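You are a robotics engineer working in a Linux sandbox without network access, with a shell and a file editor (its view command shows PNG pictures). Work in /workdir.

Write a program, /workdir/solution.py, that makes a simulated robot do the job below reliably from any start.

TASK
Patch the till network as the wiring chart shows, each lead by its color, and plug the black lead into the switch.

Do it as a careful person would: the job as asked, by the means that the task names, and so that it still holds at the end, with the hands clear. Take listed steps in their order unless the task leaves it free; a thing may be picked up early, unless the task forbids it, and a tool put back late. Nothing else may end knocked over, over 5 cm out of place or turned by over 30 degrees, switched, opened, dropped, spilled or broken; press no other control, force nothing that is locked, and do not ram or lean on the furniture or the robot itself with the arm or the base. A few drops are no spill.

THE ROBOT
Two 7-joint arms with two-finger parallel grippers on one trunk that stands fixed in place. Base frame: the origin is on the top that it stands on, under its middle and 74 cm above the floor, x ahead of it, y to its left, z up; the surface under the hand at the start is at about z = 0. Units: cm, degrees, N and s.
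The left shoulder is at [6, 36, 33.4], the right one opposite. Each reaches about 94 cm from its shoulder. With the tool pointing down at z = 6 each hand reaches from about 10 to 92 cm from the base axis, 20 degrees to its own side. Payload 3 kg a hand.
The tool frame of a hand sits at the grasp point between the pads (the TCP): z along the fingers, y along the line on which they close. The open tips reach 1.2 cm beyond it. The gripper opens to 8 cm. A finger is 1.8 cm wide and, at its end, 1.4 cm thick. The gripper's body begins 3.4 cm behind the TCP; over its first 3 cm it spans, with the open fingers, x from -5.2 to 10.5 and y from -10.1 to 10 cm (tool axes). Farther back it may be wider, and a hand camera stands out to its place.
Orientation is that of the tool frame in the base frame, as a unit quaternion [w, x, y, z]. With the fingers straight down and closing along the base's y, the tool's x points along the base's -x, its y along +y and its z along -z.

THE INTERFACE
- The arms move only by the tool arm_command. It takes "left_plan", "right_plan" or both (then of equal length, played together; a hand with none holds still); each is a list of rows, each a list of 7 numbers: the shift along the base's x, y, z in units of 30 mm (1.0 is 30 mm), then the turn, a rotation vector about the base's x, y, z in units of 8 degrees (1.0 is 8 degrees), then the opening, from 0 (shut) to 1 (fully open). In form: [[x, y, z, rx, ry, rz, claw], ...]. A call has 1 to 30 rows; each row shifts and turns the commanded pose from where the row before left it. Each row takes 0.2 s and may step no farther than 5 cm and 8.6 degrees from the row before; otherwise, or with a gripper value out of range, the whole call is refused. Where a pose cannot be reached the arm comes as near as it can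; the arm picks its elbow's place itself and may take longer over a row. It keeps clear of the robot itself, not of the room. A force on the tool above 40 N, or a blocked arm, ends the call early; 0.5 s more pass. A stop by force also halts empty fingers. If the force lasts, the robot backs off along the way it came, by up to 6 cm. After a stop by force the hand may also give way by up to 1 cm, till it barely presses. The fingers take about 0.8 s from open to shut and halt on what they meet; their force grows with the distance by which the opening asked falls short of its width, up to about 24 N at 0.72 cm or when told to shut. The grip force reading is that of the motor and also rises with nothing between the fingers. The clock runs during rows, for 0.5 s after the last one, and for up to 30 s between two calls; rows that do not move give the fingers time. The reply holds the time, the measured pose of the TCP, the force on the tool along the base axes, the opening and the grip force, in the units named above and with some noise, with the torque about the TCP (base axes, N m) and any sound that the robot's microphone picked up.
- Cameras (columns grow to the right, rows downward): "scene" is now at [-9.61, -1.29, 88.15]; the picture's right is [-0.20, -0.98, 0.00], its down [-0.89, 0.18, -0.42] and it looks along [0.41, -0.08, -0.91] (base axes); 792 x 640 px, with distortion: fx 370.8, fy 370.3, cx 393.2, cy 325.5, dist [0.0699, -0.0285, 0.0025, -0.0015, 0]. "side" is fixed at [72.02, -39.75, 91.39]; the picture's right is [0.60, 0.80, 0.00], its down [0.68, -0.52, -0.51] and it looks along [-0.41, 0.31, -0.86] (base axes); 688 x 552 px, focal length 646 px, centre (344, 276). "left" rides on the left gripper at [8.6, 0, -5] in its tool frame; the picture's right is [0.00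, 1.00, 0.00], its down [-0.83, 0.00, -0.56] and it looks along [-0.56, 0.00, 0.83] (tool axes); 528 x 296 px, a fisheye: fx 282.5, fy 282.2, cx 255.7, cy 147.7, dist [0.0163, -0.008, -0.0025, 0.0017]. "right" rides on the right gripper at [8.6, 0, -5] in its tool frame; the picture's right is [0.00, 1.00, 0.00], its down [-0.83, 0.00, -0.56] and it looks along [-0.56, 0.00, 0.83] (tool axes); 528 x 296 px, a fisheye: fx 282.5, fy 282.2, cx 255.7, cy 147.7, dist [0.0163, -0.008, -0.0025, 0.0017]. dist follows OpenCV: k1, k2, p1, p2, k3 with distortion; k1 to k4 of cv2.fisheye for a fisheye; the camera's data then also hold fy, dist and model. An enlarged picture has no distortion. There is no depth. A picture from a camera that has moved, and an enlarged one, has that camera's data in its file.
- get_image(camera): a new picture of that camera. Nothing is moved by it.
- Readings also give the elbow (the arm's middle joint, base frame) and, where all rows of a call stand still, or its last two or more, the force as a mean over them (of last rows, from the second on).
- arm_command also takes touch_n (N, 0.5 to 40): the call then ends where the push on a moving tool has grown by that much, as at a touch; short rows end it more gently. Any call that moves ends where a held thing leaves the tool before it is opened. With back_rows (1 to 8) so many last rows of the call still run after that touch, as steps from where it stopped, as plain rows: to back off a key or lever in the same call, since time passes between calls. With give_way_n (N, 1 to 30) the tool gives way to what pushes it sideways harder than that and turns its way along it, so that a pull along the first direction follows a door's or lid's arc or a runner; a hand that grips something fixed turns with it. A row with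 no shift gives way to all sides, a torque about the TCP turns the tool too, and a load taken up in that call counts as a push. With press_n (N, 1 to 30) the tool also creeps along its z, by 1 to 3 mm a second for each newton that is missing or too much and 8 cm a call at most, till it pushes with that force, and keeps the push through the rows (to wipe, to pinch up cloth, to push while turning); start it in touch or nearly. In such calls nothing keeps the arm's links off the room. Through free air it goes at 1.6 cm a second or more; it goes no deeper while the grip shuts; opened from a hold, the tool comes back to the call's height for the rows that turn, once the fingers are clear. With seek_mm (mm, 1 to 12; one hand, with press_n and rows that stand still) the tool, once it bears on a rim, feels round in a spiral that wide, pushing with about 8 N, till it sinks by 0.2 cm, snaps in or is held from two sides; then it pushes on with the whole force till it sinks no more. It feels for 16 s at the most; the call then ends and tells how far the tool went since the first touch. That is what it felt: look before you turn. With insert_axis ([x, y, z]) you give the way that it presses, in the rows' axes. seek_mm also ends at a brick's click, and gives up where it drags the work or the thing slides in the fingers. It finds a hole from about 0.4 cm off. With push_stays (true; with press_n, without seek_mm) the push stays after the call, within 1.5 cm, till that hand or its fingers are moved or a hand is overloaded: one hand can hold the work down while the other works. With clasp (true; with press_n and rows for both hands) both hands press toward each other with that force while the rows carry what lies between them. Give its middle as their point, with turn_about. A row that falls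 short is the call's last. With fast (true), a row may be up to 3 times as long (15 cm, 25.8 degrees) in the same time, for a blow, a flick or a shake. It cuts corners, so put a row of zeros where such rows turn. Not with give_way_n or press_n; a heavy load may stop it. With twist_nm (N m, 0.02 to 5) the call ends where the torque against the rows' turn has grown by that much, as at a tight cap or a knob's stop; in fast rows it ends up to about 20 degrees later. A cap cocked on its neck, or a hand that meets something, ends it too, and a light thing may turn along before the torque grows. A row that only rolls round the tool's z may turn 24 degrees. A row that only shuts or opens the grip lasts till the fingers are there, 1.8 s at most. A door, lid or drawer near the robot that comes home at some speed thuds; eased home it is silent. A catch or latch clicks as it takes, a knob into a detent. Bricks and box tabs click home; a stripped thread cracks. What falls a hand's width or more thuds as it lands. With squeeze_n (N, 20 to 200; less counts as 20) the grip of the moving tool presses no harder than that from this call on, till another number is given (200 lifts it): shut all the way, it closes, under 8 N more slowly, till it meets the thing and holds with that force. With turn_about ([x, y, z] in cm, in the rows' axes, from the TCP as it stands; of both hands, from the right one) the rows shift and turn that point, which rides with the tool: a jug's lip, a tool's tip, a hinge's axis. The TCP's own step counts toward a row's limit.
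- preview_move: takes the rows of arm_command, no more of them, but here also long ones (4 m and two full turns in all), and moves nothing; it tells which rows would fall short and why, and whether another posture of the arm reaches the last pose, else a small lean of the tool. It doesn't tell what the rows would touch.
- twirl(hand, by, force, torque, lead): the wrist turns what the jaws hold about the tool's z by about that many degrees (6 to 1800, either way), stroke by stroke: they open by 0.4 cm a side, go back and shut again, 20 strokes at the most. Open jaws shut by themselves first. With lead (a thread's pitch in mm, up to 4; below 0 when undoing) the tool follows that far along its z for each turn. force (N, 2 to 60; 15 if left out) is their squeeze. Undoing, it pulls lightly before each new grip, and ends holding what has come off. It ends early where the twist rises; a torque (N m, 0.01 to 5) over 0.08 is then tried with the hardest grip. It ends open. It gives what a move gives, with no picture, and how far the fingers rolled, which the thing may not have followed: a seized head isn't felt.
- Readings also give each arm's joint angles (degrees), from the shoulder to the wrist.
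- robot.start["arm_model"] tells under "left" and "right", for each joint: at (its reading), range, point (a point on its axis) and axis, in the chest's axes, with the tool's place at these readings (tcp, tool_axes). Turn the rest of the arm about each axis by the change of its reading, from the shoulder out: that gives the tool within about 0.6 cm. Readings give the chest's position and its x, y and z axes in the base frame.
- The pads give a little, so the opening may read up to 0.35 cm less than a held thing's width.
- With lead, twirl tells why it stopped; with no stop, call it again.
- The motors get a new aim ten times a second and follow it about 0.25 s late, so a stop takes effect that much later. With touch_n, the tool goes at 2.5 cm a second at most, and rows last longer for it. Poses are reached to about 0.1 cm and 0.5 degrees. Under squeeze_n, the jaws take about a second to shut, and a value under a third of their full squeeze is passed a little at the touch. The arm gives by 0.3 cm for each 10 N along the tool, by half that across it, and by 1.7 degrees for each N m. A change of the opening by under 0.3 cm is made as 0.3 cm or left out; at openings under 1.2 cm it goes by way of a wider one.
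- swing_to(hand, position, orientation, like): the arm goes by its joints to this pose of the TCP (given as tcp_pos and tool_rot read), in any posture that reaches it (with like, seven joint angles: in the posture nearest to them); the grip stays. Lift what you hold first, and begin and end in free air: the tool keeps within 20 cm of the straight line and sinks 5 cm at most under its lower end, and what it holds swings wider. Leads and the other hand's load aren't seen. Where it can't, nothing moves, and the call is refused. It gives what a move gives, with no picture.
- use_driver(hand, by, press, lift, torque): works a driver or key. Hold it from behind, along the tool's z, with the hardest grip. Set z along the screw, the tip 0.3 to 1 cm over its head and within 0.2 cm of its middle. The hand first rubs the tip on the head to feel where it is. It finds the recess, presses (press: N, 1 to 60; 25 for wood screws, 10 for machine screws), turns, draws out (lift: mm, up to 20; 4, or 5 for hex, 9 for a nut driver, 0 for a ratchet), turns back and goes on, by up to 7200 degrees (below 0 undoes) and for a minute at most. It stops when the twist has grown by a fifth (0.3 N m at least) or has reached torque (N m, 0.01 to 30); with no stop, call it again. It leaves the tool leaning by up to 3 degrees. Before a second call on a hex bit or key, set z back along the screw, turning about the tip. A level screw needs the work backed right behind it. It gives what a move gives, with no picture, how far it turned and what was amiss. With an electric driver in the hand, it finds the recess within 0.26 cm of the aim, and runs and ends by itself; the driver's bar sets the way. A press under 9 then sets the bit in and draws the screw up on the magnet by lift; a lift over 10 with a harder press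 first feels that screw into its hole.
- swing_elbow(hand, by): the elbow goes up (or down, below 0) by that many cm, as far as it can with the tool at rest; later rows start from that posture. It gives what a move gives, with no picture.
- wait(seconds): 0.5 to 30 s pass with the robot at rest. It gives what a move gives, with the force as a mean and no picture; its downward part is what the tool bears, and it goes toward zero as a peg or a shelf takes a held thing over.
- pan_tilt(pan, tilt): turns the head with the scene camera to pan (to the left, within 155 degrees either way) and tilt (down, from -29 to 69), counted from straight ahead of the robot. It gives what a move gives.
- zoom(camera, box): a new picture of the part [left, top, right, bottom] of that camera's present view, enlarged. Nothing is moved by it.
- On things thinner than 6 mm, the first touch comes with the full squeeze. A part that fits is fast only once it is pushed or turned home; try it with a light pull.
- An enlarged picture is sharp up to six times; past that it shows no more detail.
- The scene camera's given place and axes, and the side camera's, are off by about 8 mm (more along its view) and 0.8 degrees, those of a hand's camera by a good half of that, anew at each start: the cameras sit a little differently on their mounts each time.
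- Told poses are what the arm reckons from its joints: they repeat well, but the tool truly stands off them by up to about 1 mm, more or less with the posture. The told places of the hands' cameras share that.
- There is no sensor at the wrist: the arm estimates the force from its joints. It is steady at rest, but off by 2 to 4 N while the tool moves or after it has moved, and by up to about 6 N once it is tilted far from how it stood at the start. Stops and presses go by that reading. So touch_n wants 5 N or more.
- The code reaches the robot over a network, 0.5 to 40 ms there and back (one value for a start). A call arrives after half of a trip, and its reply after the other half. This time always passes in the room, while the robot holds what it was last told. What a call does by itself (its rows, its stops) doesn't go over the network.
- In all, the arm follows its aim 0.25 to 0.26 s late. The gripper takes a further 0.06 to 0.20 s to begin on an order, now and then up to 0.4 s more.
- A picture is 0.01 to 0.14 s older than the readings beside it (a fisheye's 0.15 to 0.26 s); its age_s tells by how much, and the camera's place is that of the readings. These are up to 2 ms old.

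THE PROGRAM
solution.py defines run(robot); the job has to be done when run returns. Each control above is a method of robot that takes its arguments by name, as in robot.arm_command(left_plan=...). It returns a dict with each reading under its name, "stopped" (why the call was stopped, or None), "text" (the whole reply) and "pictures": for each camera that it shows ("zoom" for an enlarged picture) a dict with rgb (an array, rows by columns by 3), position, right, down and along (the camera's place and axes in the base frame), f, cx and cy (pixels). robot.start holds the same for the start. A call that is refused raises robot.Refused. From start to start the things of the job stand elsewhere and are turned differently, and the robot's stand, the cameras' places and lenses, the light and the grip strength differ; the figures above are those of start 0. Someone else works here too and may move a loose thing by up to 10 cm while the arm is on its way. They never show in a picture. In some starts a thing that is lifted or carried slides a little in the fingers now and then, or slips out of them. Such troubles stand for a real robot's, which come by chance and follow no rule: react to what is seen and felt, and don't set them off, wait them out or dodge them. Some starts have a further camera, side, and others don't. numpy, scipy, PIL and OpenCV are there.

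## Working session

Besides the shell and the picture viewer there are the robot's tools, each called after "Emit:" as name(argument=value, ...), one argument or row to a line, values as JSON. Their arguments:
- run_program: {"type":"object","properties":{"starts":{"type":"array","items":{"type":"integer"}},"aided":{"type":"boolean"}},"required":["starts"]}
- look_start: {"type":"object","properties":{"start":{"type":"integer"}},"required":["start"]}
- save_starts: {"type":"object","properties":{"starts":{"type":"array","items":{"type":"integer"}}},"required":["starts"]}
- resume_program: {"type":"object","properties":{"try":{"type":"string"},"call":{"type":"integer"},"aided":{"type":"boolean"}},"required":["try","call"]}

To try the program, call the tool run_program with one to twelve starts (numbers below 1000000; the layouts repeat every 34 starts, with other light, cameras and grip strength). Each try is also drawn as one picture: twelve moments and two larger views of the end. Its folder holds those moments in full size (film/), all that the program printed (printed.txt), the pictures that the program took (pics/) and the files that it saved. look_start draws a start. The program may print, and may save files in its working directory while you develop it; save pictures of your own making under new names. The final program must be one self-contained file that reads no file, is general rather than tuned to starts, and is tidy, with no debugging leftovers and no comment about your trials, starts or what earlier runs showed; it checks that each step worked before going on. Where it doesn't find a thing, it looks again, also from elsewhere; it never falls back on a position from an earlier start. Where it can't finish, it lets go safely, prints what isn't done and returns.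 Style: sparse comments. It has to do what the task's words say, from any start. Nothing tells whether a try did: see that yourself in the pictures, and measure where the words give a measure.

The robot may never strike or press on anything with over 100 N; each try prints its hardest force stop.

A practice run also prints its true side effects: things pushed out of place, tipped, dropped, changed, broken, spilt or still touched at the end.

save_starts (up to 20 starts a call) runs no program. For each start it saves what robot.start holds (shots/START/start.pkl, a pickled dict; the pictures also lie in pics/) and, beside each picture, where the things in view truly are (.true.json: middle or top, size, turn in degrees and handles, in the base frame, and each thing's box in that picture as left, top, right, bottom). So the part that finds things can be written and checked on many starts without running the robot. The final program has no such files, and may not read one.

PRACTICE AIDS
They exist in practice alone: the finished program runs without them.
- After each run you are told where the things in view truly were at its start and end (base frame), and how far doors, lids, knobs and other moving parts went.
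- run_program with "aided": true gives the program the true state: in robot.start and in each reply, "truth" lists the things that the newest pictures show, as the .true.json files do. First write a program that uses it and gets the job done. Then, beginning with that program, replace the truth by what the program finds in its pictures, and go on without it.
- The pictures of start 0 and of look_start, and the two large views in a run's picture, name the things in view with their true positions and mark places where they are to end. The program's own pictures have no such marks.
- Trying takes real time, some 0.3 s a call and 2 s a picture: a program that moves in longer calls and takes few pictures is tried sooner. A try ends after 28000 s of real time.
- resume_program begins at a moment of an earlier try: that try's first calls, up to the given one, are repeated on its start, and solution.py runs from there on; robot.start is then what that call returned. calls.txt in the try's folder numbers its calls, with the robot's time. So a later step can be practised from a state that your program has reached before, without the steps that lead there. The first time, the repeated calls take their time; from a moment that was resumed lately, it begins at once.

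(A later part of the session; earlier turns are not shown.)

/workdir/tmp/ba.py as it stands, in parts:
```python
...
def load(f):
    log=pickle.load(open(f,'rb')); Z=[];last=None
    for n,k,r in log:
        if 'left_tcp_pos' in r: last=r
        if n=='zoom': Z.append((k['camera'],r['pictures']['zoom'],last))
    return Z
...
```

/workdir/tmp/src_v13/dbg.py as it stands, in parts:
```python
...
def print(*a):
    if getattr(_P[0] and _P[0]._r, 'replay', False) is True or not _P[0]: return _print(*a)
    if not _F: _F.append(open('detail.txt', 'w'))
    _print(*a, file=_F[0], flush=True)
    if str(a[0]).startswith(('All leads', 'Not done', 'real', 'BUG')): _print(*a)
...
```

```bash
cd /workdir && cat src/p5_plan.py
```

```text
    # ------------------------------------------------------------ planning

    def clear(self, hands, opening, margin=0.2):
        """Whether the hand in each of these poses keeps off the board's boxes and the robot's feet."""
        points = apply(frame(hands), np.r_[HAND_POINTS, finger_points(opening)])
        x, y, z = np.moveaxis(points, -1, 0)
        hit = np.zeros(x.shape, bool)
        for x0, x1, y0, y1, top in SOLIDS:
            hit |= (x > x0 - margin) & (x < x1 + margin) & (y > y0 - margin) & (y < y1 + margin) & (z < top + 0.15)
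        for foot, radius in ((pose(), 5.6), *((pose(*arm.shoulder), 10.4) for arm in self.arms)):
            middle = self.arms[0].to_board(foot)
            hit |= (x - middle[0]) ** 2 + (y - middle[1]) ** 2 < radius ** 2
        return ~hit.any(-1) & (z[..., :len(HAND_POINTS)].min(-1) > 1.7)

    @staticmethod
    def stand(spots, yaw, pitch, roll, opening, floor):
        """Hand poses whose fingers straddle the spots, with their lowest corner at the floor's height."""
        hands = pose(0, 0, 0, yaw, pitch, roll)
        T = frame(hands)
        hands[:, 2] = floor - apply(T, finger_points(opening))[..., 2].min(1)
        up = T[:, :3, 2]
        hands[:, :2] = spots[..., :2] + up[:, :2] * ((hands[:, 2] - spots[..., 2]) / up[:, 2])[:, None]
        return hands

    def serves(self, arm, port):
        return arm.strain(pose(*self.ports[port]) + pose([-3.8, -1.6], 0, [3, 0.6])).max() < 1

    def plug_grasps(self, plug, others):
        """Ways to take the plug by its sides."""
        tall = others[others[:, 2] > 0]
        for grip, opening in ((GRIP_X, 3.0), (GRIP_X, 2.2), (GRIP_X + 0.5, 2.2)):
            spot = apply(frame(plug.pose), [grip, 0, 0]) + [0, 0, 0.25]
            level, lift = pose(*spot, plug.pose[3])[None], np.clip(spot[2] - 0.95, 0, 3)
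            flip, pitch, roll, floor = combinations(
                [0, 180], [0, 7, 14, -10, -20, -30], [0, 5, -5, 9, -9, 13, -13, 16, -16],
                np.array([0.13, 0.4, 0.65, 0.85]) + lift)
            hands = self.stand(spot, plug.pose[3] + flip, pitch, roll, opening, floor)
            bite = spot[2] + 0.45 - apply(frame(hands), [[0, -0.75, -1.2], [0, 0.75, -1.2]])[..., 2].max(1)
            width = opening / 2 + 1.5
            beside = np.where(floor > 0.6, covered(tall, level, width), covered(others, level, width))
            crowd = covered(others, level, 0.8) + beside
            cost = (4 * np.clip(1.1 - bite, 0, 1) + np.abs(roll) / 8 + np.abs(pitch) / 10 + 0.7 * (opening < 3)
                    + 5 * (grip - GRIP_X) + crowding(crowd))
            yield 'plug', opening, hands, np.where(bite > 0.46, cost, np.inf), (flip == 0) & (pitch > -15)

    def cable_grasps(self, kind, plug, others):
        """Ways to pinch the cable: near the plug to move it, or farther back to turn it over."""
        first, best, last = (plug.hidden + 3, plug.hidden + 5, 72) if kind == 'cable' else (14, 24, 42)
        steps = np.arange(first, min(len(plug.cable) - 3, last), 2)
        if not len(steps):
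            return
        spots = plug.line[steps]
        level = pose(*spots.T, bearing(plug.cable[steps - 2] - plug.cable[steps + 2]))
        n, turn, pitch, roll = combinations(
            np.arange(len(steps)), [0, 15, -15, 180, 195, 165], [0, 12, -12, -25], [0, 5, -5])
        for opening in (2.0, 1.3):
            crowd = (crowding(covered(others, level, opening / 2 + 1.6))
                     + np.minimum(covered(others, level, 3.3, 1.8) / 12, 4))
            hands = self.stand(spots[n], level[n, 3] + turn, pitch, roll, opening, np.maximum(spots[n, 2] - 1.1, 0.06))
            cost = (5.9 + np.abs(steps[n] - best) / 7 + spots[n, 2] / 3 + crowd[n] + (turn > 90)
                    + (turn % 180 > 0) * 4 / opening + np.abs(pitch) / 8 + np.abs(roll) / 3 + 2 * (opening < 2))
            yield kind, opening, hands, cost, False

    def slide_grasps(self, plug, others):
        """Ways to press the shut fingertips on a cable that lies along the board, to slide its plug out."""
        steps = np.arange(plug.hidden + 4, min(len(plug.cable) - 3, plug.hidden + 20))
        steps = steps[plug.cable[steps, 0] > -9]
        if len(steps):
            n, front, yaw, pitch = combinations(steps, [0, 0.3, 0.55], [0, 20, -20], [0, 8, 15])
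            hands = pose(*plug.cable[n].T, 0.25, yaw, pitch)
            hands[:, :3] += hands[:, :3] - apply(frame(hands), np.c_[front, 0 * n, 0 * n - 1.2][:, None])[:, 0]
            crossing = np.abs(heading(bearing(plug.cable[n - 2] - plug.cable[n + 2]))[:, 0])
            cost = (8 + np.abs(n - plug.hidden - 5) / 3 + 2 * front + np.abs(yaw) / 20 + pitch / 10 + 6 * crossing ** 2
                    + np.minimum(covered(others, hands, 1.6, 1.2) / 10, 6))
            yield 'slide', 0.0, hands, cost + 2 * crowding(covered(others[others[:, 2] > 0], hands, 1.8, 1.3)), False

    def misgiving(self, arm, kind, hands):
        """Extra cost of hand poses that are like ones tried before."""
        cost = np.zeros(len(hands))
        for grasp, weight in self.history:
            if grasp.kind == kind:
                apart = norm(hands[:, :2] - grasp.hand[:2], axis=1) / 4 + np.abs(wrap(hands[:, 3] - grasp.hand[3])) / 90
                cost += weight * np.clip(1.3 - apart, 0, 1) * (1 if grasp.arm is arm else 0.4)
        for grasp in self.blocked:
            cost += 15 * (grasp.kind == kind) * (norm(hands[:, :2] - grasp.hand[:2], axis=1) < 3)
        return cost

    def futile(self, plug, port):
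        """The earlier grasps that were to move the plug, yet left it about where it lay."""
        return [tried for tried, _ in self.history
                if tried.port == port and not tried.direct and norm(tried.plug.pose[:2] - plug.pose[:2]) < 4]

    def grasps(self, plug, port, marks, like=None):
        """The ways found to get at the plug, cheapest first; with `like`, only those near that grasp."""
        others, found, askew = without(marks, plug), [], self.doubts[port] >= 2
        ways = [*self.cable_grasps('cable', plug, others), *self.slide_grasps(plug, others)]
        if not plug.hidden:
            ways += self.plug_grasps(plug, others)
        if askew:
            ways += self.cable_grasps('turn', plug, others)
        for kind, opening, hands, cost, forward in ways:
            if like and like.kind != kind:
                continue
            cost = np.where(self.clear(hands, opening), cost, np.inf) + askew * {'turn': -4, 'plug': 10}.get(kind, 8)
            for arm, turn in product([like.arm] if like else self.arms, (0, 360, -360)):
                wound = hands + pose(yaw=turn)
                direct = forward & np.full(len(hands), turn == 0 and not askew and self.serves(arm, port))
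                effort = arm.effort(wound)
                total = (cost + 4 * (kind == 'plug') * ~direct + 0.3 * arm.cramp(hands)
                         + np.where(effort < 1, 20 * np.clip(effort - 0.9, 0, 1), np.inf))
                if like:
                    apart = norm(wound[:, :2] - like.hand[:2], axis=1) * (kind != 'plug')
                    total += np.where((np.abs(wound[:, 3] - like.hand[3]) < 100) & (apart < 5), apart / 2, np.inf)
                else:
                    total += self.misgiving(arm, kind, wound)
                    total += sum(5 * ~direct * (norm(wound[:, :2] - tried.hand[:2], axis=1) < 12)
                                 for tried in self.futile(plug, port) if tried.kind == kind)
                found += [Grasp(total[n], kind, arm, wound[n], opening, direct[n], plug, port)
                          for n in np.argsort(total)[:6] if np.isfinite(total[n])]
        return sorted(found, key=lambda grasp: grasp.cost)

    def anchor(self, plug, port):
        """The lead's other end, and how much lead there is from it to the plug; no limit if that end is loose."""
        if plug.colour == 'black':
            return SUPPLY_EXIT[:2] - [3, 0], BLACK_LENGTH - 7
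        for other in set(self.wiring[plug.colour]) & self.plugged - {port}:
            return self.ports[other][:2] - [7, 0], PATCH_LENGTH - 10
        far = plug.cable[-1] - plug.pose[:2]
        return plug.pose[:2] + far * PATCH_LENGTH / norm(far), np.inf

    def pinned(self, plug, steps):
        """How far the plug has to be drawn to come out from under the plugged leads, up to that step of its cable."""
        spots = pose(*np.r_[np.linspace(plug.pose[:2], plug.cable[0], 8), plug.cable[1:steps]].T)
        colours = np.array(COLOURS)[self.marks[:, 3].astype(int)]
        own, fixed = (covered(self.marks[np.isin(colours, list(group))], spots, 0.25, 0.25)
                      for group in ({plug.colour}, self.plugged_colours() - {plug.colour}))
        under = np.flatnonzero(fixed > own)
        return 0.5 * under[-1] + 4.5 if len(under) else 0

    def ease(self, plug, port, places):
        """From 0 to 1, how easily the plug could be taken at each of these places."""
        others = without(self.marks, plug)[::2]
        takes = pose(*(places[:, :2] + GRIP_X * heading(places[:, 3])).T, 1.35, places[:, 3])
        easy = self.clear(takes, 3.0)
        easy &= np.any([(a.effort(takes) < 0.96) & (self.misgiving(a, 'plug', takes) < 2.5) & self.serves(a, port)
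                        for a in self.arms], 0)
        easy[easy] = covered(others[others[:, 2] > 0], takes[easy], 3.4, 2.0) < 2
        ease = easy.astype(float)
        ease[easy] -= 0.45 * (covered(others, takes[easy], 3.0, 2.0) > 1)
        return ease

    def destinations(self, grasp, lean=0):
        """Hand poses, best first, that lay the held lead down so that its plug is easy to take."""
        plug, port, arm = grasp.plug, grasp.port, grasp.arm
        now, stance = plug.pose, grasp.hand
        anchor, limit = self.anchor(plug, port)
        if lean:
            # A lifted plug comes down again straight ahead of the fingers.
            landing = stance[:2] + 0.85 * grasp.beyond * heading(grasp.onward)
            now = pose(*landing, 0, now[3] + wrap(grasp.onward - now[3]))
            stance = pose(*stance[:2], 1.9 - apply(frame(pose(roll=lean)), HAND_POINTS)[:, 2].min(), stance[3], 0, lean)
        xs, ys, turns = np.arange(-29, -3, 2.0), np.arange(-58, 21, 2.0), np.arange(-120, 121, 15.0)
        x, y, turn = combinations(xs, ys, turns)
        places = pose(x, y, 0, now[3] + turn)
        ease = self.ease(plug, port, places)
        room = ndi.uniform_filter(ease.reshape(len(xs), len(ys), -1), 3, mode='nearest').ravel()

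        before, after = now[:2] - anchor, places[:, :2] - anchor
        distance, lever = norm(after - before, axis=1), stance[:2] - now[:2]
        hands = pose(*(places[:, :2] + apply(frame(pose(yaw=turn)), [np.r_[lever, 0]])[:, 0, :2]).T,
                     stance[2], stance[3] + turn, *stance[4:])
        trunk = np.minimum(*(norm(arm.to_base(v)[:, :2], axis=1) for v in (places, hands)))
        slack, chord, span = limit - grasp.beyond, hands[:, :2] - anchor, norm(stance[:2] - anchor)
        bend, kink = turn - wrap(bearing(after) - bearing(before)), 0
        if np.isfinite(limit):
            # Slack has to bulge out flat towards the robot, or it rears up into a loop.
            side, course = np.sign(lie(port)), wrap(bearing(chord) - 180)
            bulge = side * np.degrees(np.sqrt(6 * np.clip(1 - norm(chord, axis=1) / slack, 0, 1)))
            bend, kink = places[:, 3] - (180 * side + course - bulge), side * (course + bulge)
        cost = (0.15 * distance + 0.5 * arm.cramp(hands)
                + 0.25 * np.clip(kink - 70, 0, None) + 0.3 * np.clip(span - norm(chord, axis=1), 0, None)
                + 0.02 * np.abs(bend) + 0.07 * np.clip(np.abs(bend) - 30, 0, None)
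                + 0.06 * np.clip(np.abs(places[:, 3]) - 100, 0, None) + 0.6 * np.clip(21 - trunk, 0, None)
                + 0.5 * np.clip(np.abs(y + 20) - 34, 0, None) + 0.2 * np.clip(np.abs(x + 15) - 4, 0, None))
        usable = (arm.effort(hands) < 1) & self.clear(hands, 3.0)
        if lean:
            wrist, body = backed(hands, 21), apply(frame(hands), HAND_POINTS)
            usable &= (wrist[:, 0] < -3) & (np.abs(wrist[:, 1] + 22) < 38)
            usable &= np.all((body[..., 0] < -9) | (body[..., 2] > 7), 1)
            usable &= norm(chord, axis=1) ** 2 + (TURN_Z - 4) ** 2 < slack ** 2
        else:
            # A plug far from the fingers follows only a pull, and one under a fixed lead would wind round it.
            drawn, pinned = (after - before) @ lever / norm(lever), self.pinned(plug, grasp.pinch)
            sideways = np.abs(turn) / 100 + 0.03 * (distance - drawn)
            cost += max(norm(lever) - 7, 0) * sideways * min(1 + self.tries(port) + pinned, 4)
            cost -= 2 * np.clip(drawn, 0, min(pinned, 14))
            cost += 10 * (distance + np.abs(turn) / 10 < 3)
            usable &= norm(chord, axis=1) <= max(slack, span)
        usable &= cost < 42
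        cost += (12 + 10 * len(self.futile(plug, port))) * (1 - ease) + 10 * (1 - room)
        order = np.flatnonzero(usable)[np.argsort(cost[usable])][:200]
        order = order[np.argsort(cost[order] + 3 * (covered(without(self.marks, plug), hands[order], 2.6) > 2))]
        DBG('destinations', lean, len(order), *[f'{places[n][[0, 1, 3]].round()} {cost[n]:.1f} {room[n]:.2f}' for n in order[:1]])
        return hands[order[np.isin(np.arange(len(order)), (0, 1, 3, 7, 15, 31))]]

    def pulls(self, grasp, pivot):
        """Hand poses, best first, that swing the cable round its fixed end and so draw the plug after it."""
        arm, stance, behind = grasp.arm, grasp.hand, grasp.plug.cable[grasp.pinch - 20]
        swing, share, follow = combinations(np.arange(-120, 121, 10.0), [0.95, 0.8], [0.7, 0.35, 0])
        lever = stance[:2] - pivot
        hands = pose(*(pivot + norm(lever) * share[:, None] * heading(bearing(lever) + swing)).T,
                     stance[2] + 1.7, stance[3] + follow * swing, *stance[4:])
        cost = (arm.cramp(hands) - np.minimum(norm(hands[:, :2] - behind, axis=1), 28)
                + np.abs(swing) * (1 - follow) / 30 + np.clip(hands[:, 0] + 10, 0, None))
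        usable = np.flatnonzero((arm.effort(hands) < 1) & self.clear(hands, 5.0) & (np.abs(hands[:, 1] + 20) < 38))
        DBG('pulls', hands[usable[np.argsort(cost[usable])][:1]])
        return hands[usable[np.argsort(cost[usable])][:18:3]]

    def choose(self, ends):
        """The next grasp: a lead that is half done comes first, then the one nearest the board."""
        def urgency(colour):
            nearest = max(plug.pose[0] for plug, _ in ends if plug.colour == colour)
            return not self.plugged & set(self.wiring[colour]), -nearest

        order = sorted({plug.colour for plug, _ in ends}, key=urgency)
        options = []
        for plug, port in ends:
            for grasp in self.grasps(plug, port, self.marks)[:1]:
                cost = (grasp.cost + 18 * order.index(plug.colour) + 3 * (port in SWITCH) + 6 * bool(plug.hidden)
                        + sum(weight for tried, weight in self.history if tried.port == port) / 2)
                anchor, limit = self.anchor(plug, port)
                if np.isinf(limit):
                    # The end that is plugged first shoves the other one along, or drags it under what crosses it.
                    cost += 0.2 * max(PATCH_LENGTH - 8 - norm(self.ports[port][:2] - [8, 0] - anchor), 0)
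                    cost -= 7 * (covered(without(self.marks, plug), pose(*plug.cable[:26].T), 0.7, 0.7).max() > 5)
                options.append((cost, grasp))
                DBG('   option', round(options[-1][0], 1), plug.colour, port, plug.pose[[0, 1, 3]], grasp.kind, grasp.arm.name, grasp.hand, grasp.opening, grasp.direct)
        return min(options, key=lambda option: option[0])[1] if options else None
```

```bash
cd /workdir && cat src/p6_act.py
```

```text
    # ------------------------------------------------------------ looking

    def survey(self, view, colours, known):
        """Adds the loose plugs that the picture shows to the known ones. Gives each with the port it belongs in."""
        bench = Bench(view, (-42, 4), (-72, 26), 0.15, self.plugged_colours())
        self.marks = np.r_[self.marks, bench.marks] if known else bench.marks
        return [end for colour in colours
                for end in self.loose_ends(view, bench, colour, [plug for plug, _ in known if plug.colour == colour])]

    def loose_ends(self, view, bench, colour, known):
        empty = [port for port in self.wiring[colour] if port not in self.plugged]
        seated = [self.ports[port] for port in self.wiring[colour] if port in self.plugged]
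        plugs = [plug for plug in known if not plug.hidden]
        plugs += [plug for plug in bench.plugs[colour]
                  if all(norm(plug.pose[:2] - view.behind(port, 0.6)) + abs(plug.pose[3]) / 20 > 3.5 for port in seated)
                  and all(norm(plug.pose[:2] - other.pose[:2]) > 3 for other in plugs)
                  and (colour != 'black' or len(plug.cable) > 24)]
        plugs = (plugs + [plug for plug in known if plug.hidden])[:len(empty)]
        exits = [port + [TAIL, 0, 0] for port in seated] + [SUPPLY_EXIT] * (colour == 'black')
        traces = [plug.cable for plug in plugs] + [bench.trace(colour, view.behind(spot, 0.6), 180) for spot in exits]
        if len(traces) == 2:
            plugs = [joined(plug, trace) for plug, trace in zip(plugs, traces[::-1])]
        elif traces and len(traces[0]) > 14:
            plugs.append(hidden_end(colour, traces[0]))
        plugs.sort(key=lambda plug: -plug.pose[1])
        if len(plugs) < len(empty) and plugs and plugs[0].pose[1] < plugs[0].cable[-1][1]:
            empty = empty[1:]
        return [(wound(plug, port, bool(exits), self.tries(port) >= 3), port) for plug, port in zip(plugs, empty)]

    def tries(self, port):
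        return sum(tried.port == port for tried, _ in self.history)

    def plugged_colours(self):
        return {colour for colour, ports in self.wiring.items() if self.plugged & set(ports)}

    def next_grasp(self, colours):
        """Chooses from the scene camera's picture, and looks with the hands where that shows too little."""
        self.park()
        ends = self.survey(self.scene_zoom(block([-34, 8], [20, -66], [0])), colours, [])
        grasp, lookouts = self.choose(ends), self.lookouts()
        while lookouts:
            wanted = self.plugged_colours() & set(colours) | {grasp.plug.colour} if grasp else colours
            missing = {port for colour in wanted for port in self.wiring[colour]} - self.plugged
            missing -= {port for plug, port in ends if not plug.hidden}
            if not missing:
                break
            guesses = [plug.pose[:2] for plug, port in ends if port in missing] or [self.ports[min(missing)][:2]]
            arm, station = lookouts.pop(np.argmin([norm(spot[:2] - guesses[0]) for _, spot in lookouts]))
            if grasp and len(lookouts) < 2:
                break
            try:
                arm.travel(arm.shaft(station), 8.0)
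                ends = self.survey(arm.look(WIDE).above_fingers(), colours, ends)
            except (Trouble, self.robot.Refused) as trouble:
                print(trouble)
            arm.park()
            grasp = self.choose(ends)
        return grasp

    def lookouts(self):
        """Poses from which each hand's camera sees the bench before its own shoulder, and the middle."""
        aside = pose(*(6 * min(self.searches, 1) * heading(135 * self.searches)))
        return [(arm, spot + aside) for arm in self.arms for spot in (
            arm.to_board(pose(*(arm.shoulder[:2] + [30, 5 * arm.side]), TRAVEL_Z, -170 * arm.side)),
            pose(-8, -21 + 14 * arm.side, TRAVEL_Z))]

    def look_again(self, grasp, zoom):
        """Plans the grasp afresh from the hand's own picture; None if it shows no such way."""
        arm, plug = grasp.arm, grasp.plug
        view = arm.look(zoom)
        x, y = grasp.hand[:2]
        bench = Bench(view.above_fingers(), (x - 11, x + 11), (y - 11, y + 11), 0.1, self.plugged_colours())
        unseen = without(self.marks, plug)
        marks = np.r_[bench.marks, unseen[bench.at(bench.shown, unseen[:, :2]) == 0]]
        if grasp.kind == 'plug':
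            near = [p for p in bench.plugs[plug.colour] if norm(p.pose[:2] - plug.pose[:2]) < 7]
            seen = min(near, key=lambda p: norm(p.pose[:2] - plug.pose[:2]), default=plug)
            start = pose(*seen.pose[:3], plug.pose[3] + wrap(seen.pose[3] - plug.pose[3]))
            place, match = fit_plug(view, plug.colour, start, [1, 1, 0.08, 15, 3, 4])
            DBG('   fit', place, round(match, 2), len(near), TRUTH(self, plug.colour, frame(place)))
            if not near and match < 0.5:
                raise Trouble(f'the {plug.colour} plug is no longer there')
            if zoom == CLOSE and grasp.direct and plug.colour != 'black' and match > 0.6 and on_its_side(view, place):
                self.doubts[grasp.port] = 2
                raise Trouble(f'the {plug.colour} plug lies on its side')
            cable = plug.cable if norm(place[:2] - plug.pose[:2]) < 2 else seen.cable
            plug = Plug(plug.colour, place if match > 0.4 else start, np.r_[seen.cable, cable[len(seen.cable):]])
        else:
            plug = followed(view.above_fingers(), plug)
            if plug is None:
                raise Trouble(f'the {grasp.plug.colour} cable is no longer there')
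        for option in self.grasps(plug, grasp.port, marks, grasp)[:6]:
            if option.cost < grasp.cost + 12 and arm.can([backed(option.hand, 6), option.hand]):
                DBG('   plan', option.kind, option.hand, option.opening, option.cost)
                return replace(option, cost=grasp.cost)
        return None

    def held_pose(self, arm, colour, guess):
        """The pose of the plug in the hand's frame."""
        view = arm.look(arm.zoom_on(apply(frame(guess), [GRIP_X, 0, 0]), 5.8))
        held, match = fit_held(view.placed(inv(frame(arm.at)) @ view.T), colour, guess)
        DBG('   held', held, match, arm.reading('gripper_width'), TRUTH(self, colour, frame(arm.at) @ frame(held)))
        if match < 0.35:
            raise Trouble(f'the {colour} plug is not seen in the hand')
        return held

    # ------------------------------------------------------------ handling

    def take(self, grasp):
        """Brings the fingers down to the lead, looking twice on the way. Gives the grasp as made."""
        arm, colour = grasp.arm, grasp.plug.colour
        self.blocked.append(grasp)
        arm.travel(backed(grasp.hand, 12), grasp.opening)
        self.blocked.pop()
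        nearer = self.look_again(grasp, DOWN) or grasp
        arm.go(backed(nearer.hand, 6), opening=nearer.opening, rest=2)
        final = self.look_again(nearer, CLOSE)
        if final is None:
            self.blocked.append(grasp)
            raise Trouble(f'the {colour} lead cannot be taken that way')
        arm.go(backed(final.hand, 3), opening=final.opening, step=2)
        aim = final.hand + np.r_[(arm.aim - arm.at)[:3], 0, 0, 0]
        for _ in range(2):
            if not arm.move(aim, step=0.5, touch_n=12) or arm.force[2] > 6:
                break
        miss = arm.at - final.hand
        DBG('   down', miss[:3], arm.force)
        if miss[2] > (0.6 if final.kind == 'slide' else 0.3) or norm(miss[:2]) > 0.5:
            self.blocked.append(grasp)
            raise Trouble(f'the fingers did not get down to the {colour} lead')
        return final

    def handle(self, grasp):
        grasp = self.take(grasp)
        arm, colour = grasp.arm, grasp.plug.colour
        if grasp.kind == 'slide':
            return self.slide(grasp)
        arm.move(opening=0.0)
        width = float(arm.reading('gripper_width'))
        DBG('   width', width)
        if not (1.2 < width < 2.05 if grasp.kind == 'plug' else width < 0.75):
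            arm.move(opening=grasp.opening)
            raise Trouble(f'the fingers did not close on the {colour} lead alone')
        arm.holding, self.blocked = True, []
        anchor, limit = self.anchor(grasp.plug, grasp.port)
        if grasp.kind == 'cable' and grasp.beyond > limit / 2:
            return self.pull(grasp, anchor + [3, 0])
        held = coords(inv(frame(arm.at)) @ frame(grasp.plug.pose))
        raised = backed(arm.aim, 2)
        arm.go(raised, np.r_[raised[:2], max(CARRY_Z, raised[2]), raised[3:]], step=1, rest=2)
        if grasp.kind == 'turn':
            return self.turn_over(grasp)
        if arm.reading('gripper_width') > 1.7:
            # Held across its corners, the plug has to be set down flat first.
            self.doubts[grasp.port] += colour != 'black'
        elif grasp.direct:
            return self.insert(grasp, self.held_pose(arm, colour, held))
        return self.lay_down(grasp)

    def slide(self, grasp):
        """Draws the cable away from the board, and a little back to part it from the leads that it met."""
        arm, start = grasp.arm, grasp.arm.aim
        lengths = np.clip(start[0] + 13, 7, 11) * np.array([1, 0.75, 0.5])
        paths = [[start - pose(far), start - pose(far - 2)] for far in lengths]
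        self.blocked = []
        arm.move(*next((path for path in paths if arm.can(path)), paths[-1]), step=0.4, touch_n=18)
        DBG('   slid', (arm.at - start)[:3], arm.force)

    def pull(self, grasp, pivot):
        arm = grasp.arm
        paths = ([arm.aim + pose(z=1.7), hand] for hand in self.pulls(grasp, pivot))
        arm.move(*next(filter(arm.can, paths), []), step=0.5, touch_n=10)
        self.release(arm)

    def lay_down(self, grasp):
        arm = grasp.arm
        for hand in self.destinations(grasp):
            route = arm.way(arm.aim, np.r_[hand[:2], CARRY_Z, hand[3:]], [hand])
            if route:
                arm.go(*route, step=1.5, touch_n=SNAG)
                break
        else:
            hand = grasp.hand
        arm.move(hand + pose(z=2), hand + pose(z=0.3), step=0.5, touch_n=12)
        self.release(arm)

    def turn_over(self, grasp):
        """Lowers the hanging plug with the hand leaning far over, so that it tips onto its next face."""
        arm, plug = grasp.arm, grasp.plug
        facing = np.sign(heading(grasp.hand[3]) @ heading(grasp.onward))
        self.turns[grasp.port] += 1
        for lean in np.array([66, 55, -66, -55]) * facing * (-1) ** self.turns[grasp.port]:
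            for hand in self.destinations(grasp, lean):
                top = pose(*hand[:2], TURN_Z, hand[3])
                leaning = [top + pose(roll=lean), hand]
                upright = [hand * [1, 1, 1, 1, 0, 0], pose(*hand[:2], 3.5, hand[3])]
                route = arm.way(arm.aim, top, leaning + upright)
                if route:
                    arm.go(*route, *leaning, step=2.5, rest=1, touch_n=SNAG)
                    for port in self.wiring[plug.colour]:
                        self.doubts[port] = 0
                    arm.move(opening=3.5)
                    arm.move(*upright, step=1.5, touch_n=12)
                    return self.release(arm)
        return self.lay_down(grasp)

    @staticmethod
    def release(arm):
        arm.move(opening=max(arm.opening, 2.8))
        arm.move(backed(arm.aim, 1.3), step=1, touch_n=10)
        arm.move(opening=5.0)
        arm.shake_off(max(arm.aim[2] + 5, CLEAR_Z))

    def let_go(self, arm):
        """Sets down whatever the hand still holds, away from the boxes."""
        if arm.holding:
            here = arm.aim
            away = pose(min(here[0], -13), here[1], max(here[2], 3), here[3])
            arm.move(np.r_[away[0], here[1:]], away, step=1.5, touch_n=SNAG)
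            arm.move(pose(*arm.aim[:2], 1.7, away[3]), step=0.5, touch_n=10)
            self.release(arm)
        elif arm.opening == 0:
            arm.move(opening=2.6)

    # ------------------------------------------------------------ plugging

    def hand_for(self, held, colour, port, gap, pitch, z=0.0):
        """The hand's pose that points the held plug at the port, its tip that far before the face."""
        nose = BLACK_NOSE if colour == 'black' else PATCH_NOSE
        tip = frame(pose(*self.ports[port]) + pose(-gap, 0, z, 0, pitch))
        return coords(tip @ frame(pose(-nose)) @ inv(frame(held)))

    def entry_pitch(self, arm, held, colour, port):
        """The least slant at which the hand can push the plug home as it holds it; None if there is none."""
        if held[2] - held[0] * np.sin(np.radians(held[4])) < -1.65 or not 0.9 < held[0] < 2.8 or abs(held[5]) > 17:
            return None
        depth = BLACK_NOSE if colour == 'black' else PATCH_NOSE
        for pitch in (0, 3, -3, 6, -6, 9):
            hands = np.array([self.hand_for(held, colour, port, gap, pitch) for gap in (-depth, 0.8)])
            if self.clear(hands[:1], 1.5, 0.05)[0] and arm.strain(hands).max() < 1.01:
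                return pitch
        return None

    def carry(self, grasp, held):
        """Brings the plug before its port, if possible nose up as its hanging cable would have it."""
        arm, colour, port = grasp.arm, grasp.plug.colour, grasp.port
        pitch = self.entry_pitch(arm, held, colour, port)
        if pitch is None:
            return None
        # The black plug shows only against the wood, so it stops farther from the switch.
        far, tilt = 6.5 if colour == 'black' else 3.5, min(CARRY_PITCH, 20 + held[4])
        for gap, tilt in ((far, tilt), (far, pitch), (2.0, pitch), (1.0, pitch)):
            before = self.hand_for(held, colour, port, gap, tilt)
            onward = [self.hand_for(held, colour, port, x, pitch) for x in (gap, -1.3)]
            tipped = np.r_[arm.aim[:4], before[4:]]
            if arm.strain(tipped) > max(0.96, arm.strain(arm.aim)):
                tipped = arm.aim
            route = arm.way(tipped, np.r_[before[:2], CARRY_Z, before[3:]], onward)
            if route:
                arm.go(*route, step=2, touch_n=SNAG)
                return gap
        return None

    def insert(self, grasp, held):
        arm, colour, port = grasp.arm, grasp.plug.colour, grasp.port
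        gap = self.carry(grasp, held)
        if gap is None:
            return self.lay_down(grasp)
        above = arm.aim
        for rise in (0, -0.35, 0.35):
            pitch = self.entry_pitch(arm, held, colour, port) or 0
            arm.go(self.hand_for(held, colour, port, gap, pitch), step=1, rest=2)
            held = self.held_pose(arm, colour, held)
            pitch = self.entry_pitch(arm, held, colour, port)
            if pitch is None:
                arm.go(above, step=1)
                return self.lay_down(grasp)
            ready = self.hand_for(held, colour, port, 0.5, pitch, rise)
            arm.go(ready - pose(0.4), step=0.5, rest=1)
            arm.go(arm.aim + (ready - arm.at), step=0.25, rest=1)
            snapped = self.push(arm, press_n=27, seek_mm=3)
            depth = (arm.at - ready)[0] - 0.5
            DBG('   depth', depth, 'pitch', pitch, snapped, arm.at - ready, arm.force, TRUTH(self, colour, frame(arm.at) @ frame(held)))
            if not snapped and depth > 0.55:
                snapped = self.push_firmly(arm)
                depth = (arm.at - ready)[0] - 0.5
            if snapped or depth > 0.75:
                self.plugged.add(port)
                if snapped:
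                    self.home.add(port)
                arm.move(opening=2.6)
                return None
            # Where the tip met the face tells how far the plug stands out of the fingers.
            held[0] -= min(depth, 0.3)
            arm.go(arm.aim - pose(1.3), step=0.5)
        self.doubts[port] += colour != 'black'
        print(f'the {colour} plug does not go into {PORT_NAMES[port]}; setting it down to take it afresh')
        arm.go(above, step=1, touch_n=SNAG)
        return self.lay_down(grasp)

    def push(self, arm, **options):
        """Pushes the held plug towards its port; tells whether it was heard to snap in."""
        arm.move(rest=8, insert_axis=frame(self.board)[:3, 0].tolist(), **options)
        DBG('   push', options, [l for l in self.reply['text'].split('\n') if 'went' in l], arm.at, arm.force)
        return any('heard' in line and ('snap' in line or 'click' in line) for line in self.reply['text'].splitlines())

    def push_firmly(self, arm):
        snapped = self.push(arm, press_n=30) or self.push(arm, press_n=30)
        return self.push(arm, press_n=2) or snapped

    def check(self, colour, port):
        """Looks at a port that should hold its plug, and pushes the plug again unless it is known to be home."""
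        seat = pose(*self.ports[port])
        hover = seat + pose(-1.5, 0, 6)
        arm, idle = sorted(self.arms, key=lambda a: max(0.93, a.strain(seat - pose(4))) + a.goal[2] / 2000)
        idle.park()
        if abs(arm.aim[2] - hover[2]) < 0.5 and arm.can([hover]):
            arm.go(hover, rest=2)
        else:
            arm.travel(hover, 2.6)
        view = arm.look(CLOSE)
        place, match = fit_plug(view, colour, seat, [1, 0.2, 0.03, 3, 4, 3], [pose(), pose(-0.6), pose(-1.1)])
        DBG('   in port', colour, port, place - seat, match, TRUTH(self, colour, frame(place)))
        if match < 0.3 or abs(place[1] - seat[1]) > 0.35:
            if port not in self.home or find_port(view, seat[:3], 0.2, port == POWER) is not None:
                self.plugged.discard(port)
                self.home.discard(port)
        elif port not in self.home or place[0] < seat[0] - 0.35:
            grip = pose(place[0] + GRIP_X, place[1], place[2] + 0.6)
            arm.go(backed(grip, 3))
            if arm.move(grip, step=0.5, touch_n=12) and arm.at[2] > grip[2] + 0.3:
                raise Trouble(f'the fingers did not get round the plug in {PORT_NAMES[port]}')
            arm.move(opening=0.0)
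            start = arm.at[0]
            self.home.discard(port)
            if arm.reading('gripper_width') < 1.0:
                self.plugged.discard(port)
            elif self.push_firmly(arm) or place[0] + arm.at[0] - start > seat[0] - 0.25:
                self.home.add(port)
            arm.move(opening=2.6)

    # ------------------------------------------------------------ the whole job

    def prepare(self, aside):
        for arm in self.arms:
            arm.move(np.r_[arm.aim[:2], max(arm.aim[2], PARK_Z), arm.aim[3:]])
        self.park()
        self.locate_board(aside)
        self.read_wiring()
        self.calibrate()

    def ends(self, colours):
        return sorted(((colour, port) for colour in colours for port in self.wiring[colour]), key=lambda end: end[1])

    def unfinished(self, colours):
        return [colour for colour in colours if not self.home >= set(self.wiring[colour])]

    def attempt(self, action, *arguments):
        try:
            action(*arguments)
            return True
        except (Trouble, self.robot.Refused, ValueError, IndexError) as trouble:
            print(f'{trouble}; looking again')
            DBGX(trouble)
        for arm in self.arms:
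            self.let_go(arm)
        return False

    def advance(self, colours):
        """Plugs in one plug, or moves a lead so that this becomes possible."""
        grasp = self.next_grasp(colours)
        if grasp is None:
            self.searches += 1
            raise Trouble(f'no way is seen to take a lead ({", ".join(colours)})')
        DBG('DO', grasp.plug.colour, grasp.port, grasp.kind, grasp.arm.name, grasp.hand.round(), grasp.direct)
        askew = self.doubts[grasp.port] >= 2
        went_well = self.attempt(self.handle, grasp)
        if askew:
            self.doubts[grasp.port] = min(self.doubts[grasp.port], 1)
        self.history = [(tried, 0.9 * weight) for tried, weight in self.history]
        if grasp.port not in self.plugged:
            self.history.append((grasp, 2.0 if went_well and not grasp.direct else 5.0))

    def work(self):
        for _ in range(80):
            colours = COLOURS if self.plugged & {POWER} or not self.unfinished(PATCH_COLOURS) else PATCH_COLOURS
            self.attempt(self.advance, self.unfinished(colours))
            for colour, port in self.ends(colours):
                for _ in range(3):
                    if port in self.plugged - self.home:
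                        self.attempt(self.check, colour, port)
            if not self.unfinished(colours):
                for colour, port in self.ends(colours):
                    self.attempt(self.check, colour, port)
            DBG('plugged', self.plugged, 'home', self.home)
            if not self.unfinished(COLOURS):
                return


def run(robot):
    job = Job(robot)
    if any(job.attempt(job.prepare, aside) for aside in (0, 12, -12)):
        job.attempt(job.work)
    job.attempt(job.park)
    if job.wiring is None:
        print('Not done: no lead is plugged in')
        return
    undone = [f'{colour} in {PORT_NAMES[port]}' for colour, port in job.ends(COLOURS) if port not in job.home]
    print('Not done: ' + ', '.join(undone) if undone else 'All leads are plugged in as the chart shows.')
```

```bash
cd /workdir && cat src/p3_arm.py
```

```text
# ---------------------------------------------------------------- arms

class Arm:
    """One arm with its camera, driven in the board's frame."""

    def __init__(self, job, name):
        self.job, self.name = job, name
        self.side = 1 if name == 'left' else -1
        self.shoulder = np.array(job.robot.start['chest position']) + [6.0, 36.0 * self.side, 0.0]
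        self.mount = np.zeros(6)
        self.opening = min(8.0, float(self.reading('gripper_width')))
        self.holding = False
        self.goal = self.measured(self.wound_yaw())
        lens = View.of(job.robot.start['pictures'][name])
        self.lens = lens.placed(inv(frame(self.goal)) @ lens.T)

    def reading(self, key):
        return np.array(self.job.reply[f'{self.name}_{key}'], float)

    def measured(self, near_yaw):
        T = np.eye(4)
        T[:3, :3] = Rotation.from_quat(np.roll(self.reading('tool_rot'), -1)).as_matrix() @ FLIP
        T[:3, 3] = self.reading('tcp_pos')
        return coords(T, near_yaw)

    def to_base(self, v):
        board = self.job.board
        return np.concatenate([apply(frame(board), v[..., :3]), v[..., 3:] + [board[3], 0, 0]], -1)

    def to_board(self, v):
        board = self.job.board
        return np.concatenate([apply(inv(frame(board)), v[..., :3]), v[..., 3:] - [board[3], 0, 0]], -1)

    @property
    def aim(self):
        return self.to_board(self.goal)

    @property
    def at(self):
        return self.to_board(self.measured(self.goal[3]))

    @property
    def force(self):
        return self.reading('contact_force') @ frame(self.job.board)[:3, :3]

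    def strain(self, v):
        """Below 1 where the arm can take the pose; the yaw counts with its winding."""
        v = self.to_base(v)
        up = frame(v)[..., :3, 2]
        flange = v[..., :3] + 20.7 * up - self.shoulder
        radial = flange - np.sum(flange * up, -1, keepdims=True) * up
        stretch = norm(flange - 8.8 * radial / norm(radial, axis=-1, keepdims=True), axis=-1)
        twist = self.side * (v[..., 3] - bearing(flange)) + 45.0
        # The idle arm needs more room at the height of its shoulder, and when it is reached past.
        other = flange[..., :2] + [0.0, 2 * self.shoulder[1]]
        past = np.clip(1 - self.side * other[..., 1] / 8, 0, 1.5)
        room = 21 + past * np.interp(v[..., 2], [7, 13], [0.5, 3.7]) + np.interp(v[..., 2], [14, 17], [0, 5])
        return np.max([0.5 + (stretch / 70.5) ** 2 / 2, 26.7 / norm(flange, axis=-1),
                       np.abs(twist) / 152.0, room / norm(other, axis=-1)], 0)

    def effort(self, v):
        """The worst strain on the way down to the pose along the fingers."""
        return np.max([self.strain(backed(v, height)) for height in (0, 6, 12)], 0)

    def cramp(self, v):
        """How far the pose lies within the ring round the arm's own base where its elbow is nearly folded."""
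        return np.clip(35 - norm(self.to_base(v)[..., :2] - self.shoulder[:2], axis=-1), 0, None)

    def route(self, start, end, limit):
        """A path that bends and leans away from where the strain would pass the limit, short of the boxes."""
        line = np.linspace(start, end, 10)

        def bends(x):
            ahead, left, pitch, roll = np.pad(x.reshape(4, -1), ((0, 0), (1, 1)))
            return pose(ahead, left, 0, 0, 3 * pitch, 3 * roll)

        def cost(x):
            path = line + bends(x)
            return np.r_[0.3 * x, np.diff(bends(x), axis=0).ravel() * np.tile([1, 1, 0, 0, 0.4, 0.4], len(line) - 1),
                         300 * np.clip(self.strain(path) - limit, 0, None),
                         10 * np.clip(path[:, 0] - np.maximum(line[:, 0], -4.5), 0, None)]

        return list(line + bends(least_squares(cost, np.zeros(4 * (len(line) - 2)), max_nfev=20).x))

    def way(self, start, end, onward):
        """A route from which the robot says that it can go on through the onward poses; None if there is none."""
        routes = (self.route(start, end, limit) for limit in (0.96, 0.9, 0.85))
        return next((route for route in routes if self.can(route + onward)), None)

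    def rows(self, path, step):
        rows, last = [], self.goal
        for v in map(self.to_base, path):
            # Close to its own base the arm swings its elbow about, so it is given more time there.
            stride = min(step, 2.2) if norm(v[:2] - self.shoulder[:2]) < 42 else step
            count = int(max(1, np.ceil(norm(v[:3] - last[:3]) / stride), np.ceil(np.abs(v - last)[3:].sum() / 8.2)))
            frames = [frame(last + (v - last) * k / count) for k in range(count + 1)]
            for a, b in zip(frames, frames[1:]):
                turn = Rotation.from_matrix(b[:3, :3] @ a[:3, :3].T).as_rotvec(degrees=True)
                rows.append(np.r_[(b - a)[:3, 3] / 3.0, turn / 8.0, self.opening / 8.0].tolist())
            last = v
        return rows

    def can(self, path):
        """Whether the robot says that it can follow the whole path from here."""
        rows = np.array(self.rows(path, 4.5))
        merged = []
        for group in np.array_split(rows, min(len(rows), 30)):
            turn = Rotation.identity()
            for row in group:
                turn = Rotation.from_rotvec(8.0 * row[3:6], degrees=True) * turn
            merged.append(np.r_[group[:, :3].sum(0), turn.as_rotvec(degrees=True) / 8.0, group[-1, 6]].tolist())
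        try:
            return 'fall short' not in self.job.robot.preview_move(**{f'{self.name}_plan': merged})['text']
        except self.job.robot.Refused:
            return False

    def move(self, *path, opening=None, step=4.5, rest=0, **options):
        """Follows the path; returns why it was cut short, if it was."""
        if opening is not None:
            self.opening, self.holding = opening, False
        rows = self.rows(path, step) if path else []
        rows += [[0.0] * 6 + [float(self.opening) / 8.0]] * max(rest, not path)
        for first in range(0, len(rows), 30):
            reply = self.job.robot.arm_command(**{f'{self.name}_plan': rows[first:first + 30]}, **options)
            self.job.reply = reply
            if reply['stopped'] or 'press_n' in options:
                self.goal = self.measured(self.wound_yaw())
                self.holding &= 'left the tool' not in reply['text']
                return reply['stopped'] or ''
        if path:
            self.goal = self.to_base(path[-1])
            miss = self.at - path[-1]
            if norm(miss[:3]) > 0.9 or norm(miss[3:]) > 5:
                self.goal = self.measured(self.wound_yaw())
                return 'out of reach'
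        return ''

    def wound_yaw(self):
        """The hand's yaw with its winding, roughly, from the wrist's last joint."""
        return bearing(self.reading('tcp_pos') - self.shoulder) + self.side * self.reading('joint angles')[6]

    def go(self, *path, **options):
        stopped = self.move(*path, **options)
        if stopped:
            raise Trouble(f'the {self.name} arm did not arrive ({stopped})')

    def swing(self, azimuth, radius, z, yaw):
        """By the joints to an upright pose, with the elbow straight over the arm."""
        upper, fore, out, rise = 32.7, 39.3, radius - 8.8, z + 20.7 - self.shoulder[2]
        span = np.hypot(out, rise)
        elbow = 206.7 - np.degrees(np.arccos((upper ** 2 + fore ** 2 - span ** 2) / (2 * upper * fore)))
        spread = np.arccos((upper ** 2 + span ** 2 - fore ** 2) / (2 * upper * span))
        lean = 75.4 - np.degrees(np.arctan2(rise, out) + spread)
        like = [-self.side * azimuth, lean, 0.0, elbow, 0.0, 180 - lean - elbow, self.side * (yaw - azimuth)]
        goal = pose(*(self.shoulder[:2] + radius * heading(azimuth)), z, yaw)
        orientation = np.roll(Rotation.from_matrix(frame(goal)[:3, :3] @ FLIP).as_quat(), 1)
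        self.job.reply = self.job.robot.swing_to(hand=self.name, position=goal[:3].tolist(),
                                                 orientation=orientation.tolist(), like=[float(q) for q in like])
        self.goal = self.measured(self.wound_yaw()) if self.job.reply['stopped'] else goal
        if self.job.reply['stopped']:
            raise Trouble(f'the {self.name} arm was stopped on its way')

    def shaft(self, v, spare=0):
        """The nearest upright pose above which the hand can go straight up, clear of the robot and the chart."""
        x, y, turn = combinations(*[np.arange(-20, 21, 2.0)] * 2, [0, 20, -20, 45, -45, 90, -90])
        spots = v * [1, 1, 1, 1, 0, 0] + pose(x, y, 0, turn)
        high = spots * [1, 1, 0, 1, 1, 1] + pose(z=TRAVEL_Z)
        reach, trunk = (norm(self.to_base(spots)[:, :2] - middle, axis=1) for middle in (self.shoulder[:2], 0))
        cost = (np.hypot(x, y) + np.abs(turn) / 8 + 300 * np.clip(self.strain(high) - 0.96 + spare / 200, 0, None)
                + 5 * np.clip(33 + spare - reach, 0, None)
                + 3 * np.clip(min(20, norm(self.to_base(v)[:2])) - trunk, 0, None)
                + np.clip(spots[:, 0] - max(v[0], -2), 0, None) + 9 * np.clip(spots[:, 0] - max(v[0], 2), 0, None))
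        return spots[cost.argmin()]

    def snagged(self):
        """The side, 1 or -1, of a finger with a lead in front of it, which can hang behind the pad; else 0."""
        ys = self.opening / 2 + np.linspace(0.3, 1.1, 9)
        fingers = grid([-0.9], np.r_[ys, -ys], np.linspace(-0.6, 2.4, 31))[0]
        fingers[..., 1] += 0.75 * np.sign(fingers[..., 1]) * np.clip(fingers[..., 2] - 0.6, 0, None)
        image, seen = self.look(WIDE).sample(apply(frame(self.at), fingers))
        shares = np.max([((tint(image, colour) > 0) & seen).reshape(2, -1).mean(1) for colour in PATCH_COLOURS], 0)
        DBG('   snagged', [shares.max().round(3) / 2], self.at, shares, self.force)
        return (1, -1)[shares.argmax()] if shares.max() > 0.05 else 0

    def step_aside(self, side, turn):
        """Lowers the open hand at the nearest free spot and draws the finger on that side out from under its lead."""
        x, y, yaw = combinations(*[np.arange(-14, 15, 2.0)] * 2, np.arange(-100, 101, 25.0))
        lows = self.aim * [1, 1, 0, 1, 0, 0] + pose(x, y, 2.8, yaw)
        asides = lows + pose(*(6 * heading(lows[:, 3] + 90 * side)).T)
        free = np.all([self.job.clear(v, 8.0) & (self.effort(v) < 1) & (v[:, 0] < -9) for v in (lows, asides)], 0)
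        order = np.argsort(np.hypot(x, y) + np.abs(yaw - turn) / 6)
        paths = ([lows[n] + pose(z=max(self.aim[2] - 5, 0)), lows[n], asides[n]] for n in order[free[order]][:30:5])
        self.move(*next(filter(self.can, paths), []), opening=8.0, step=1.5, touch_n=SNAG)

    def shake_off(self, height):
        """Rises gently to that height, and frees the fingers for as long as a lead hangs on them."""
        for turn in (0, 50, -50) * 4:
            caught = 'force' in self.move(np.r_[self.aim[:2], height, self.aim[3:]], step=1, touch_n=10)
            side = self.snagged() or caught * np.sign(self.force[:2] @ heading(self.aim[3] + 90))
            if not side:
                return
            self.step_aside(side, turn)

    def rise(self):
        """Up to travelling height: straight, else farther out from the shoulder, else by the joints."""
        guard = {'touch_n': SNAG} if self.goal[2] < CLEAR_Z + 1.5 else {}
        for spare, low, high in ((0, 9, 1), (4, 5, 8), (9, 5, 8), (15, 3, 8)):
            if self.goal[2] > TRAVEL_Z - high:
                return
            if self.goal[2] > 8 and self.reading('joint angles')[5] < -25:
                break
            lifted = self.aim + pose(z=np.clip(low - self.goal[2], 0, 6))
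            spot = self.shaft(lifted, spare)
            if 'force' in self.move(lifted, spot, np.r_[spot[:2], TRAVEL_Z, spot[3:]], **guard):
                self.shake_off(max(self.goal[2] + 3, CLEAR_Z))
        if self.goal[2] < 8:
            self.move(self.aim - pose(np.clip(self.aim[0] + 10, 0, 8)), step=1.5, touch_n=SNAG)
        spot = self.shaft(self.aim, 4)
        self.swing_round(self.to_base(np.r_[spot[:2], TRAVEL_Z, spot[3:]]))

    def swing_round(self, goal):
        """Round the arm's own base to an upright pose in the base frame."""
        start, end = (np.array([bearing(v[:2] - self.shoulder[:2]), norm(v[:2] - self.shoulder[:2]), v[2], v[3]])
                      for v in (self.goal, goal))
        for share in np.linspace(0, 1, 2 + int(abs(end[0] - start[0]) / 75))[1:]:
            self.swing(*(start + share * (end - start)))

    def travel(self, target, opening):
        """Up, across and down to the target."""
        self.rise()
        spot = self.shaft(target)
        self.swing_round(self.to_base(np.r_[spot[:2], TRAVEL_Z, spot[3:]]))
        path = [np.r_[spot[:2], target[2:]], target]
        if not self.can(path):
            raise Trouble(f'the {self.name} arm cannot get there')
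        self.go(*path, opening=opening, rest=2)

    def park(self):
        azimuth = PARK_AZIMUTH * self.side
        spot = pose(*(self.shoulder[:2] + PARK_REACH * heading(azimuth)), PARK_Z, azimuth)
        if norm(self.goal - spot) > 0.5:
            self.rise()
            self.swing_round(spot)

    def zoom_on(self, point, span):
        """The zoom that shows so many cm round a point of the hand's frame."""
        x, y, z = apply(inv(self.lens.T @ frame(self.mount)), point)
        return np.degrees([np.arctan2(x, np.hypot(y, z)), np.arctan2(y, z), span / norm([x, y, z])])

    def picture(self, zoom):
        """A zoomed picture as the robot tells it, in the base frame."""
        column, row, width = self.lens.f * np.radians(zoom) + np.r_[self.lens.centre, 0]
        row = min(row, len(self.lens.rgb) - 3)
        box = np.round([column - width / 2, row - 2, column + width / 2, row + 2]).tolist()
        return View.of(self.job.robot.zoom(camera=self.name, box=box)['pictures']['zoom'])

    def look(self, zoom):
        view = self.picture(zoom)
        return view.placed(inv(frame(self.job.board)) @ view.T @ frame(self.mount))
```

```bash
cd /workdir && ls runs | tail -20; cat tmp/sum.sh; cat tmp/calls.py; grep -n -i "force" runs/040_1050/calls.txt | head; grep -n -i "force" runs/040_1051/calls.txt | head
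```

```text
039_start1045
039_start1046
039_start1047
039_start1048
039_start1049
040_start1033
040_start1035
040_start1045
040_start1047
040_start1050
040_start1051
040_start1052
040_start1053
040_start1054
040_start129
040_start61
040_start95
041_start1047
042_start1035
043_start41
#!/bin/bash
# condensed log
grep -vE '^\[[0-9]+ [0-9]+s\] +(option|fit|plan|down|held|in port|push|adjust|scene fix|plugged)|it sank and|did not arrive' $(ls runs/$1/detail.txt 2>/dev/null || echo runs/$1/printed.txt) | sed -E 's/np\.float64|np\.|array//g; s/ +/ /g; s/; looking again//; s/stopped in row//; s/\(the readings.*//; s/\] \[[-0-9. ]*\] err.*/]/' | cut -c1-${2:-150}
import sys,pickle,numpy as np
L=pickle.load(open(f'runs/{sys.argv[1]}/log.pkl','rb'))
for rng in sys.argv[2:]:
    a,_,b=rng.partition('-')
    for i in range(int(a),int(b or a)+1):
        n,k,r=L[i]
        if isinstance(r,str): print(i,n,'REFUSED',r); continue
        if n=='preview_move': print(i,n,len(list(k.values())[0]),r['text'].replace('\n',' | ')[:520]); continue
        if n=='zoom': print(i,n,k['camera']); continue
        h=k.get('hand') or ('left' if 'left_plan' in k else 'right')
        print(i,n,h,{x:y for x,y in k.items() if 'plan' not in x and x not in('hand','position','orientation','like','insert_axis')},r.get(h+'_tcp_pos'),r.get(h+'_contact_force'),np.round(r.get(h+'_joint angles',[])).astype(int).tolist(),str(r.get('stopped'))[:150])
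    print()grep: runs/040_1050/calls.txt: No such file or directory
grep: runs/040_1051/calls.txt: No such file or directory
```

```bash
cd /workdir && ls runs/040_start1050 runs/040_start1051; for s in 1050 1051; do echo == $s; grep -n -i "force" runs/040_start$s/detail.txt | cut -c1-260 | head; python3 - <<E
import pickle
L=pickle.load(open('runs/040_start$s/log.pkl','rb'))
for i,(n,k,r) in enumerate(L):
    if not isinstance(r,str) and r.get('stopped') and ('40' in r['stopped'] or 'force' in r['stopped']): print(i,n,{x:y for x,y in k.items() if 'plan' not in x},r['stopped'][:200])
E
done
```

```text
runs/040_start1050:
calls.txt
detail.txt
film
film.png
log.pkl
pics
printed.txt
solution.py

runs/040_start1051:
calls.txt
detail.txt
film
film.png
log.pkl
pics
printed.txt
solution.py
== 1050
77:   # 158 stopped in row 7 (right hand): the force on the tool passed its limit at 40 N (the readings are from after the []
158 arm_command {'touch_n': 12} stopped in row 7 (right hand): the force on the tool passed its limit at 40 N (the readings are from after the stop); the commanded pose is now the measured one
== 1051
117:   # 219 stopped in row 3 (left hand): the force on the tool passed its limit at 61 N (the readings are from after the  []
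118:the left arm did not arrive (stopped in row 3 (left hand): the force on the tool passed its limit at 61 N (the readings are from after the stop); the commanded pose is now the measured one); looking again
119:   # 221 stopped in row 7 (left hand): the force on the tool changed by as much as was asked []
219 arm_command {} stopped in row 3 (left hand): the force on the tool passed its limit at 61 N (the readings are from after the stop); the commanded pose is now the measured one
221 arm_command {'touch_n': 10} stopped in row 7 (left hand): the force on the tool changed by as much as was asked; the commanded pose now lies on the row's line, as far along as the tool got
```

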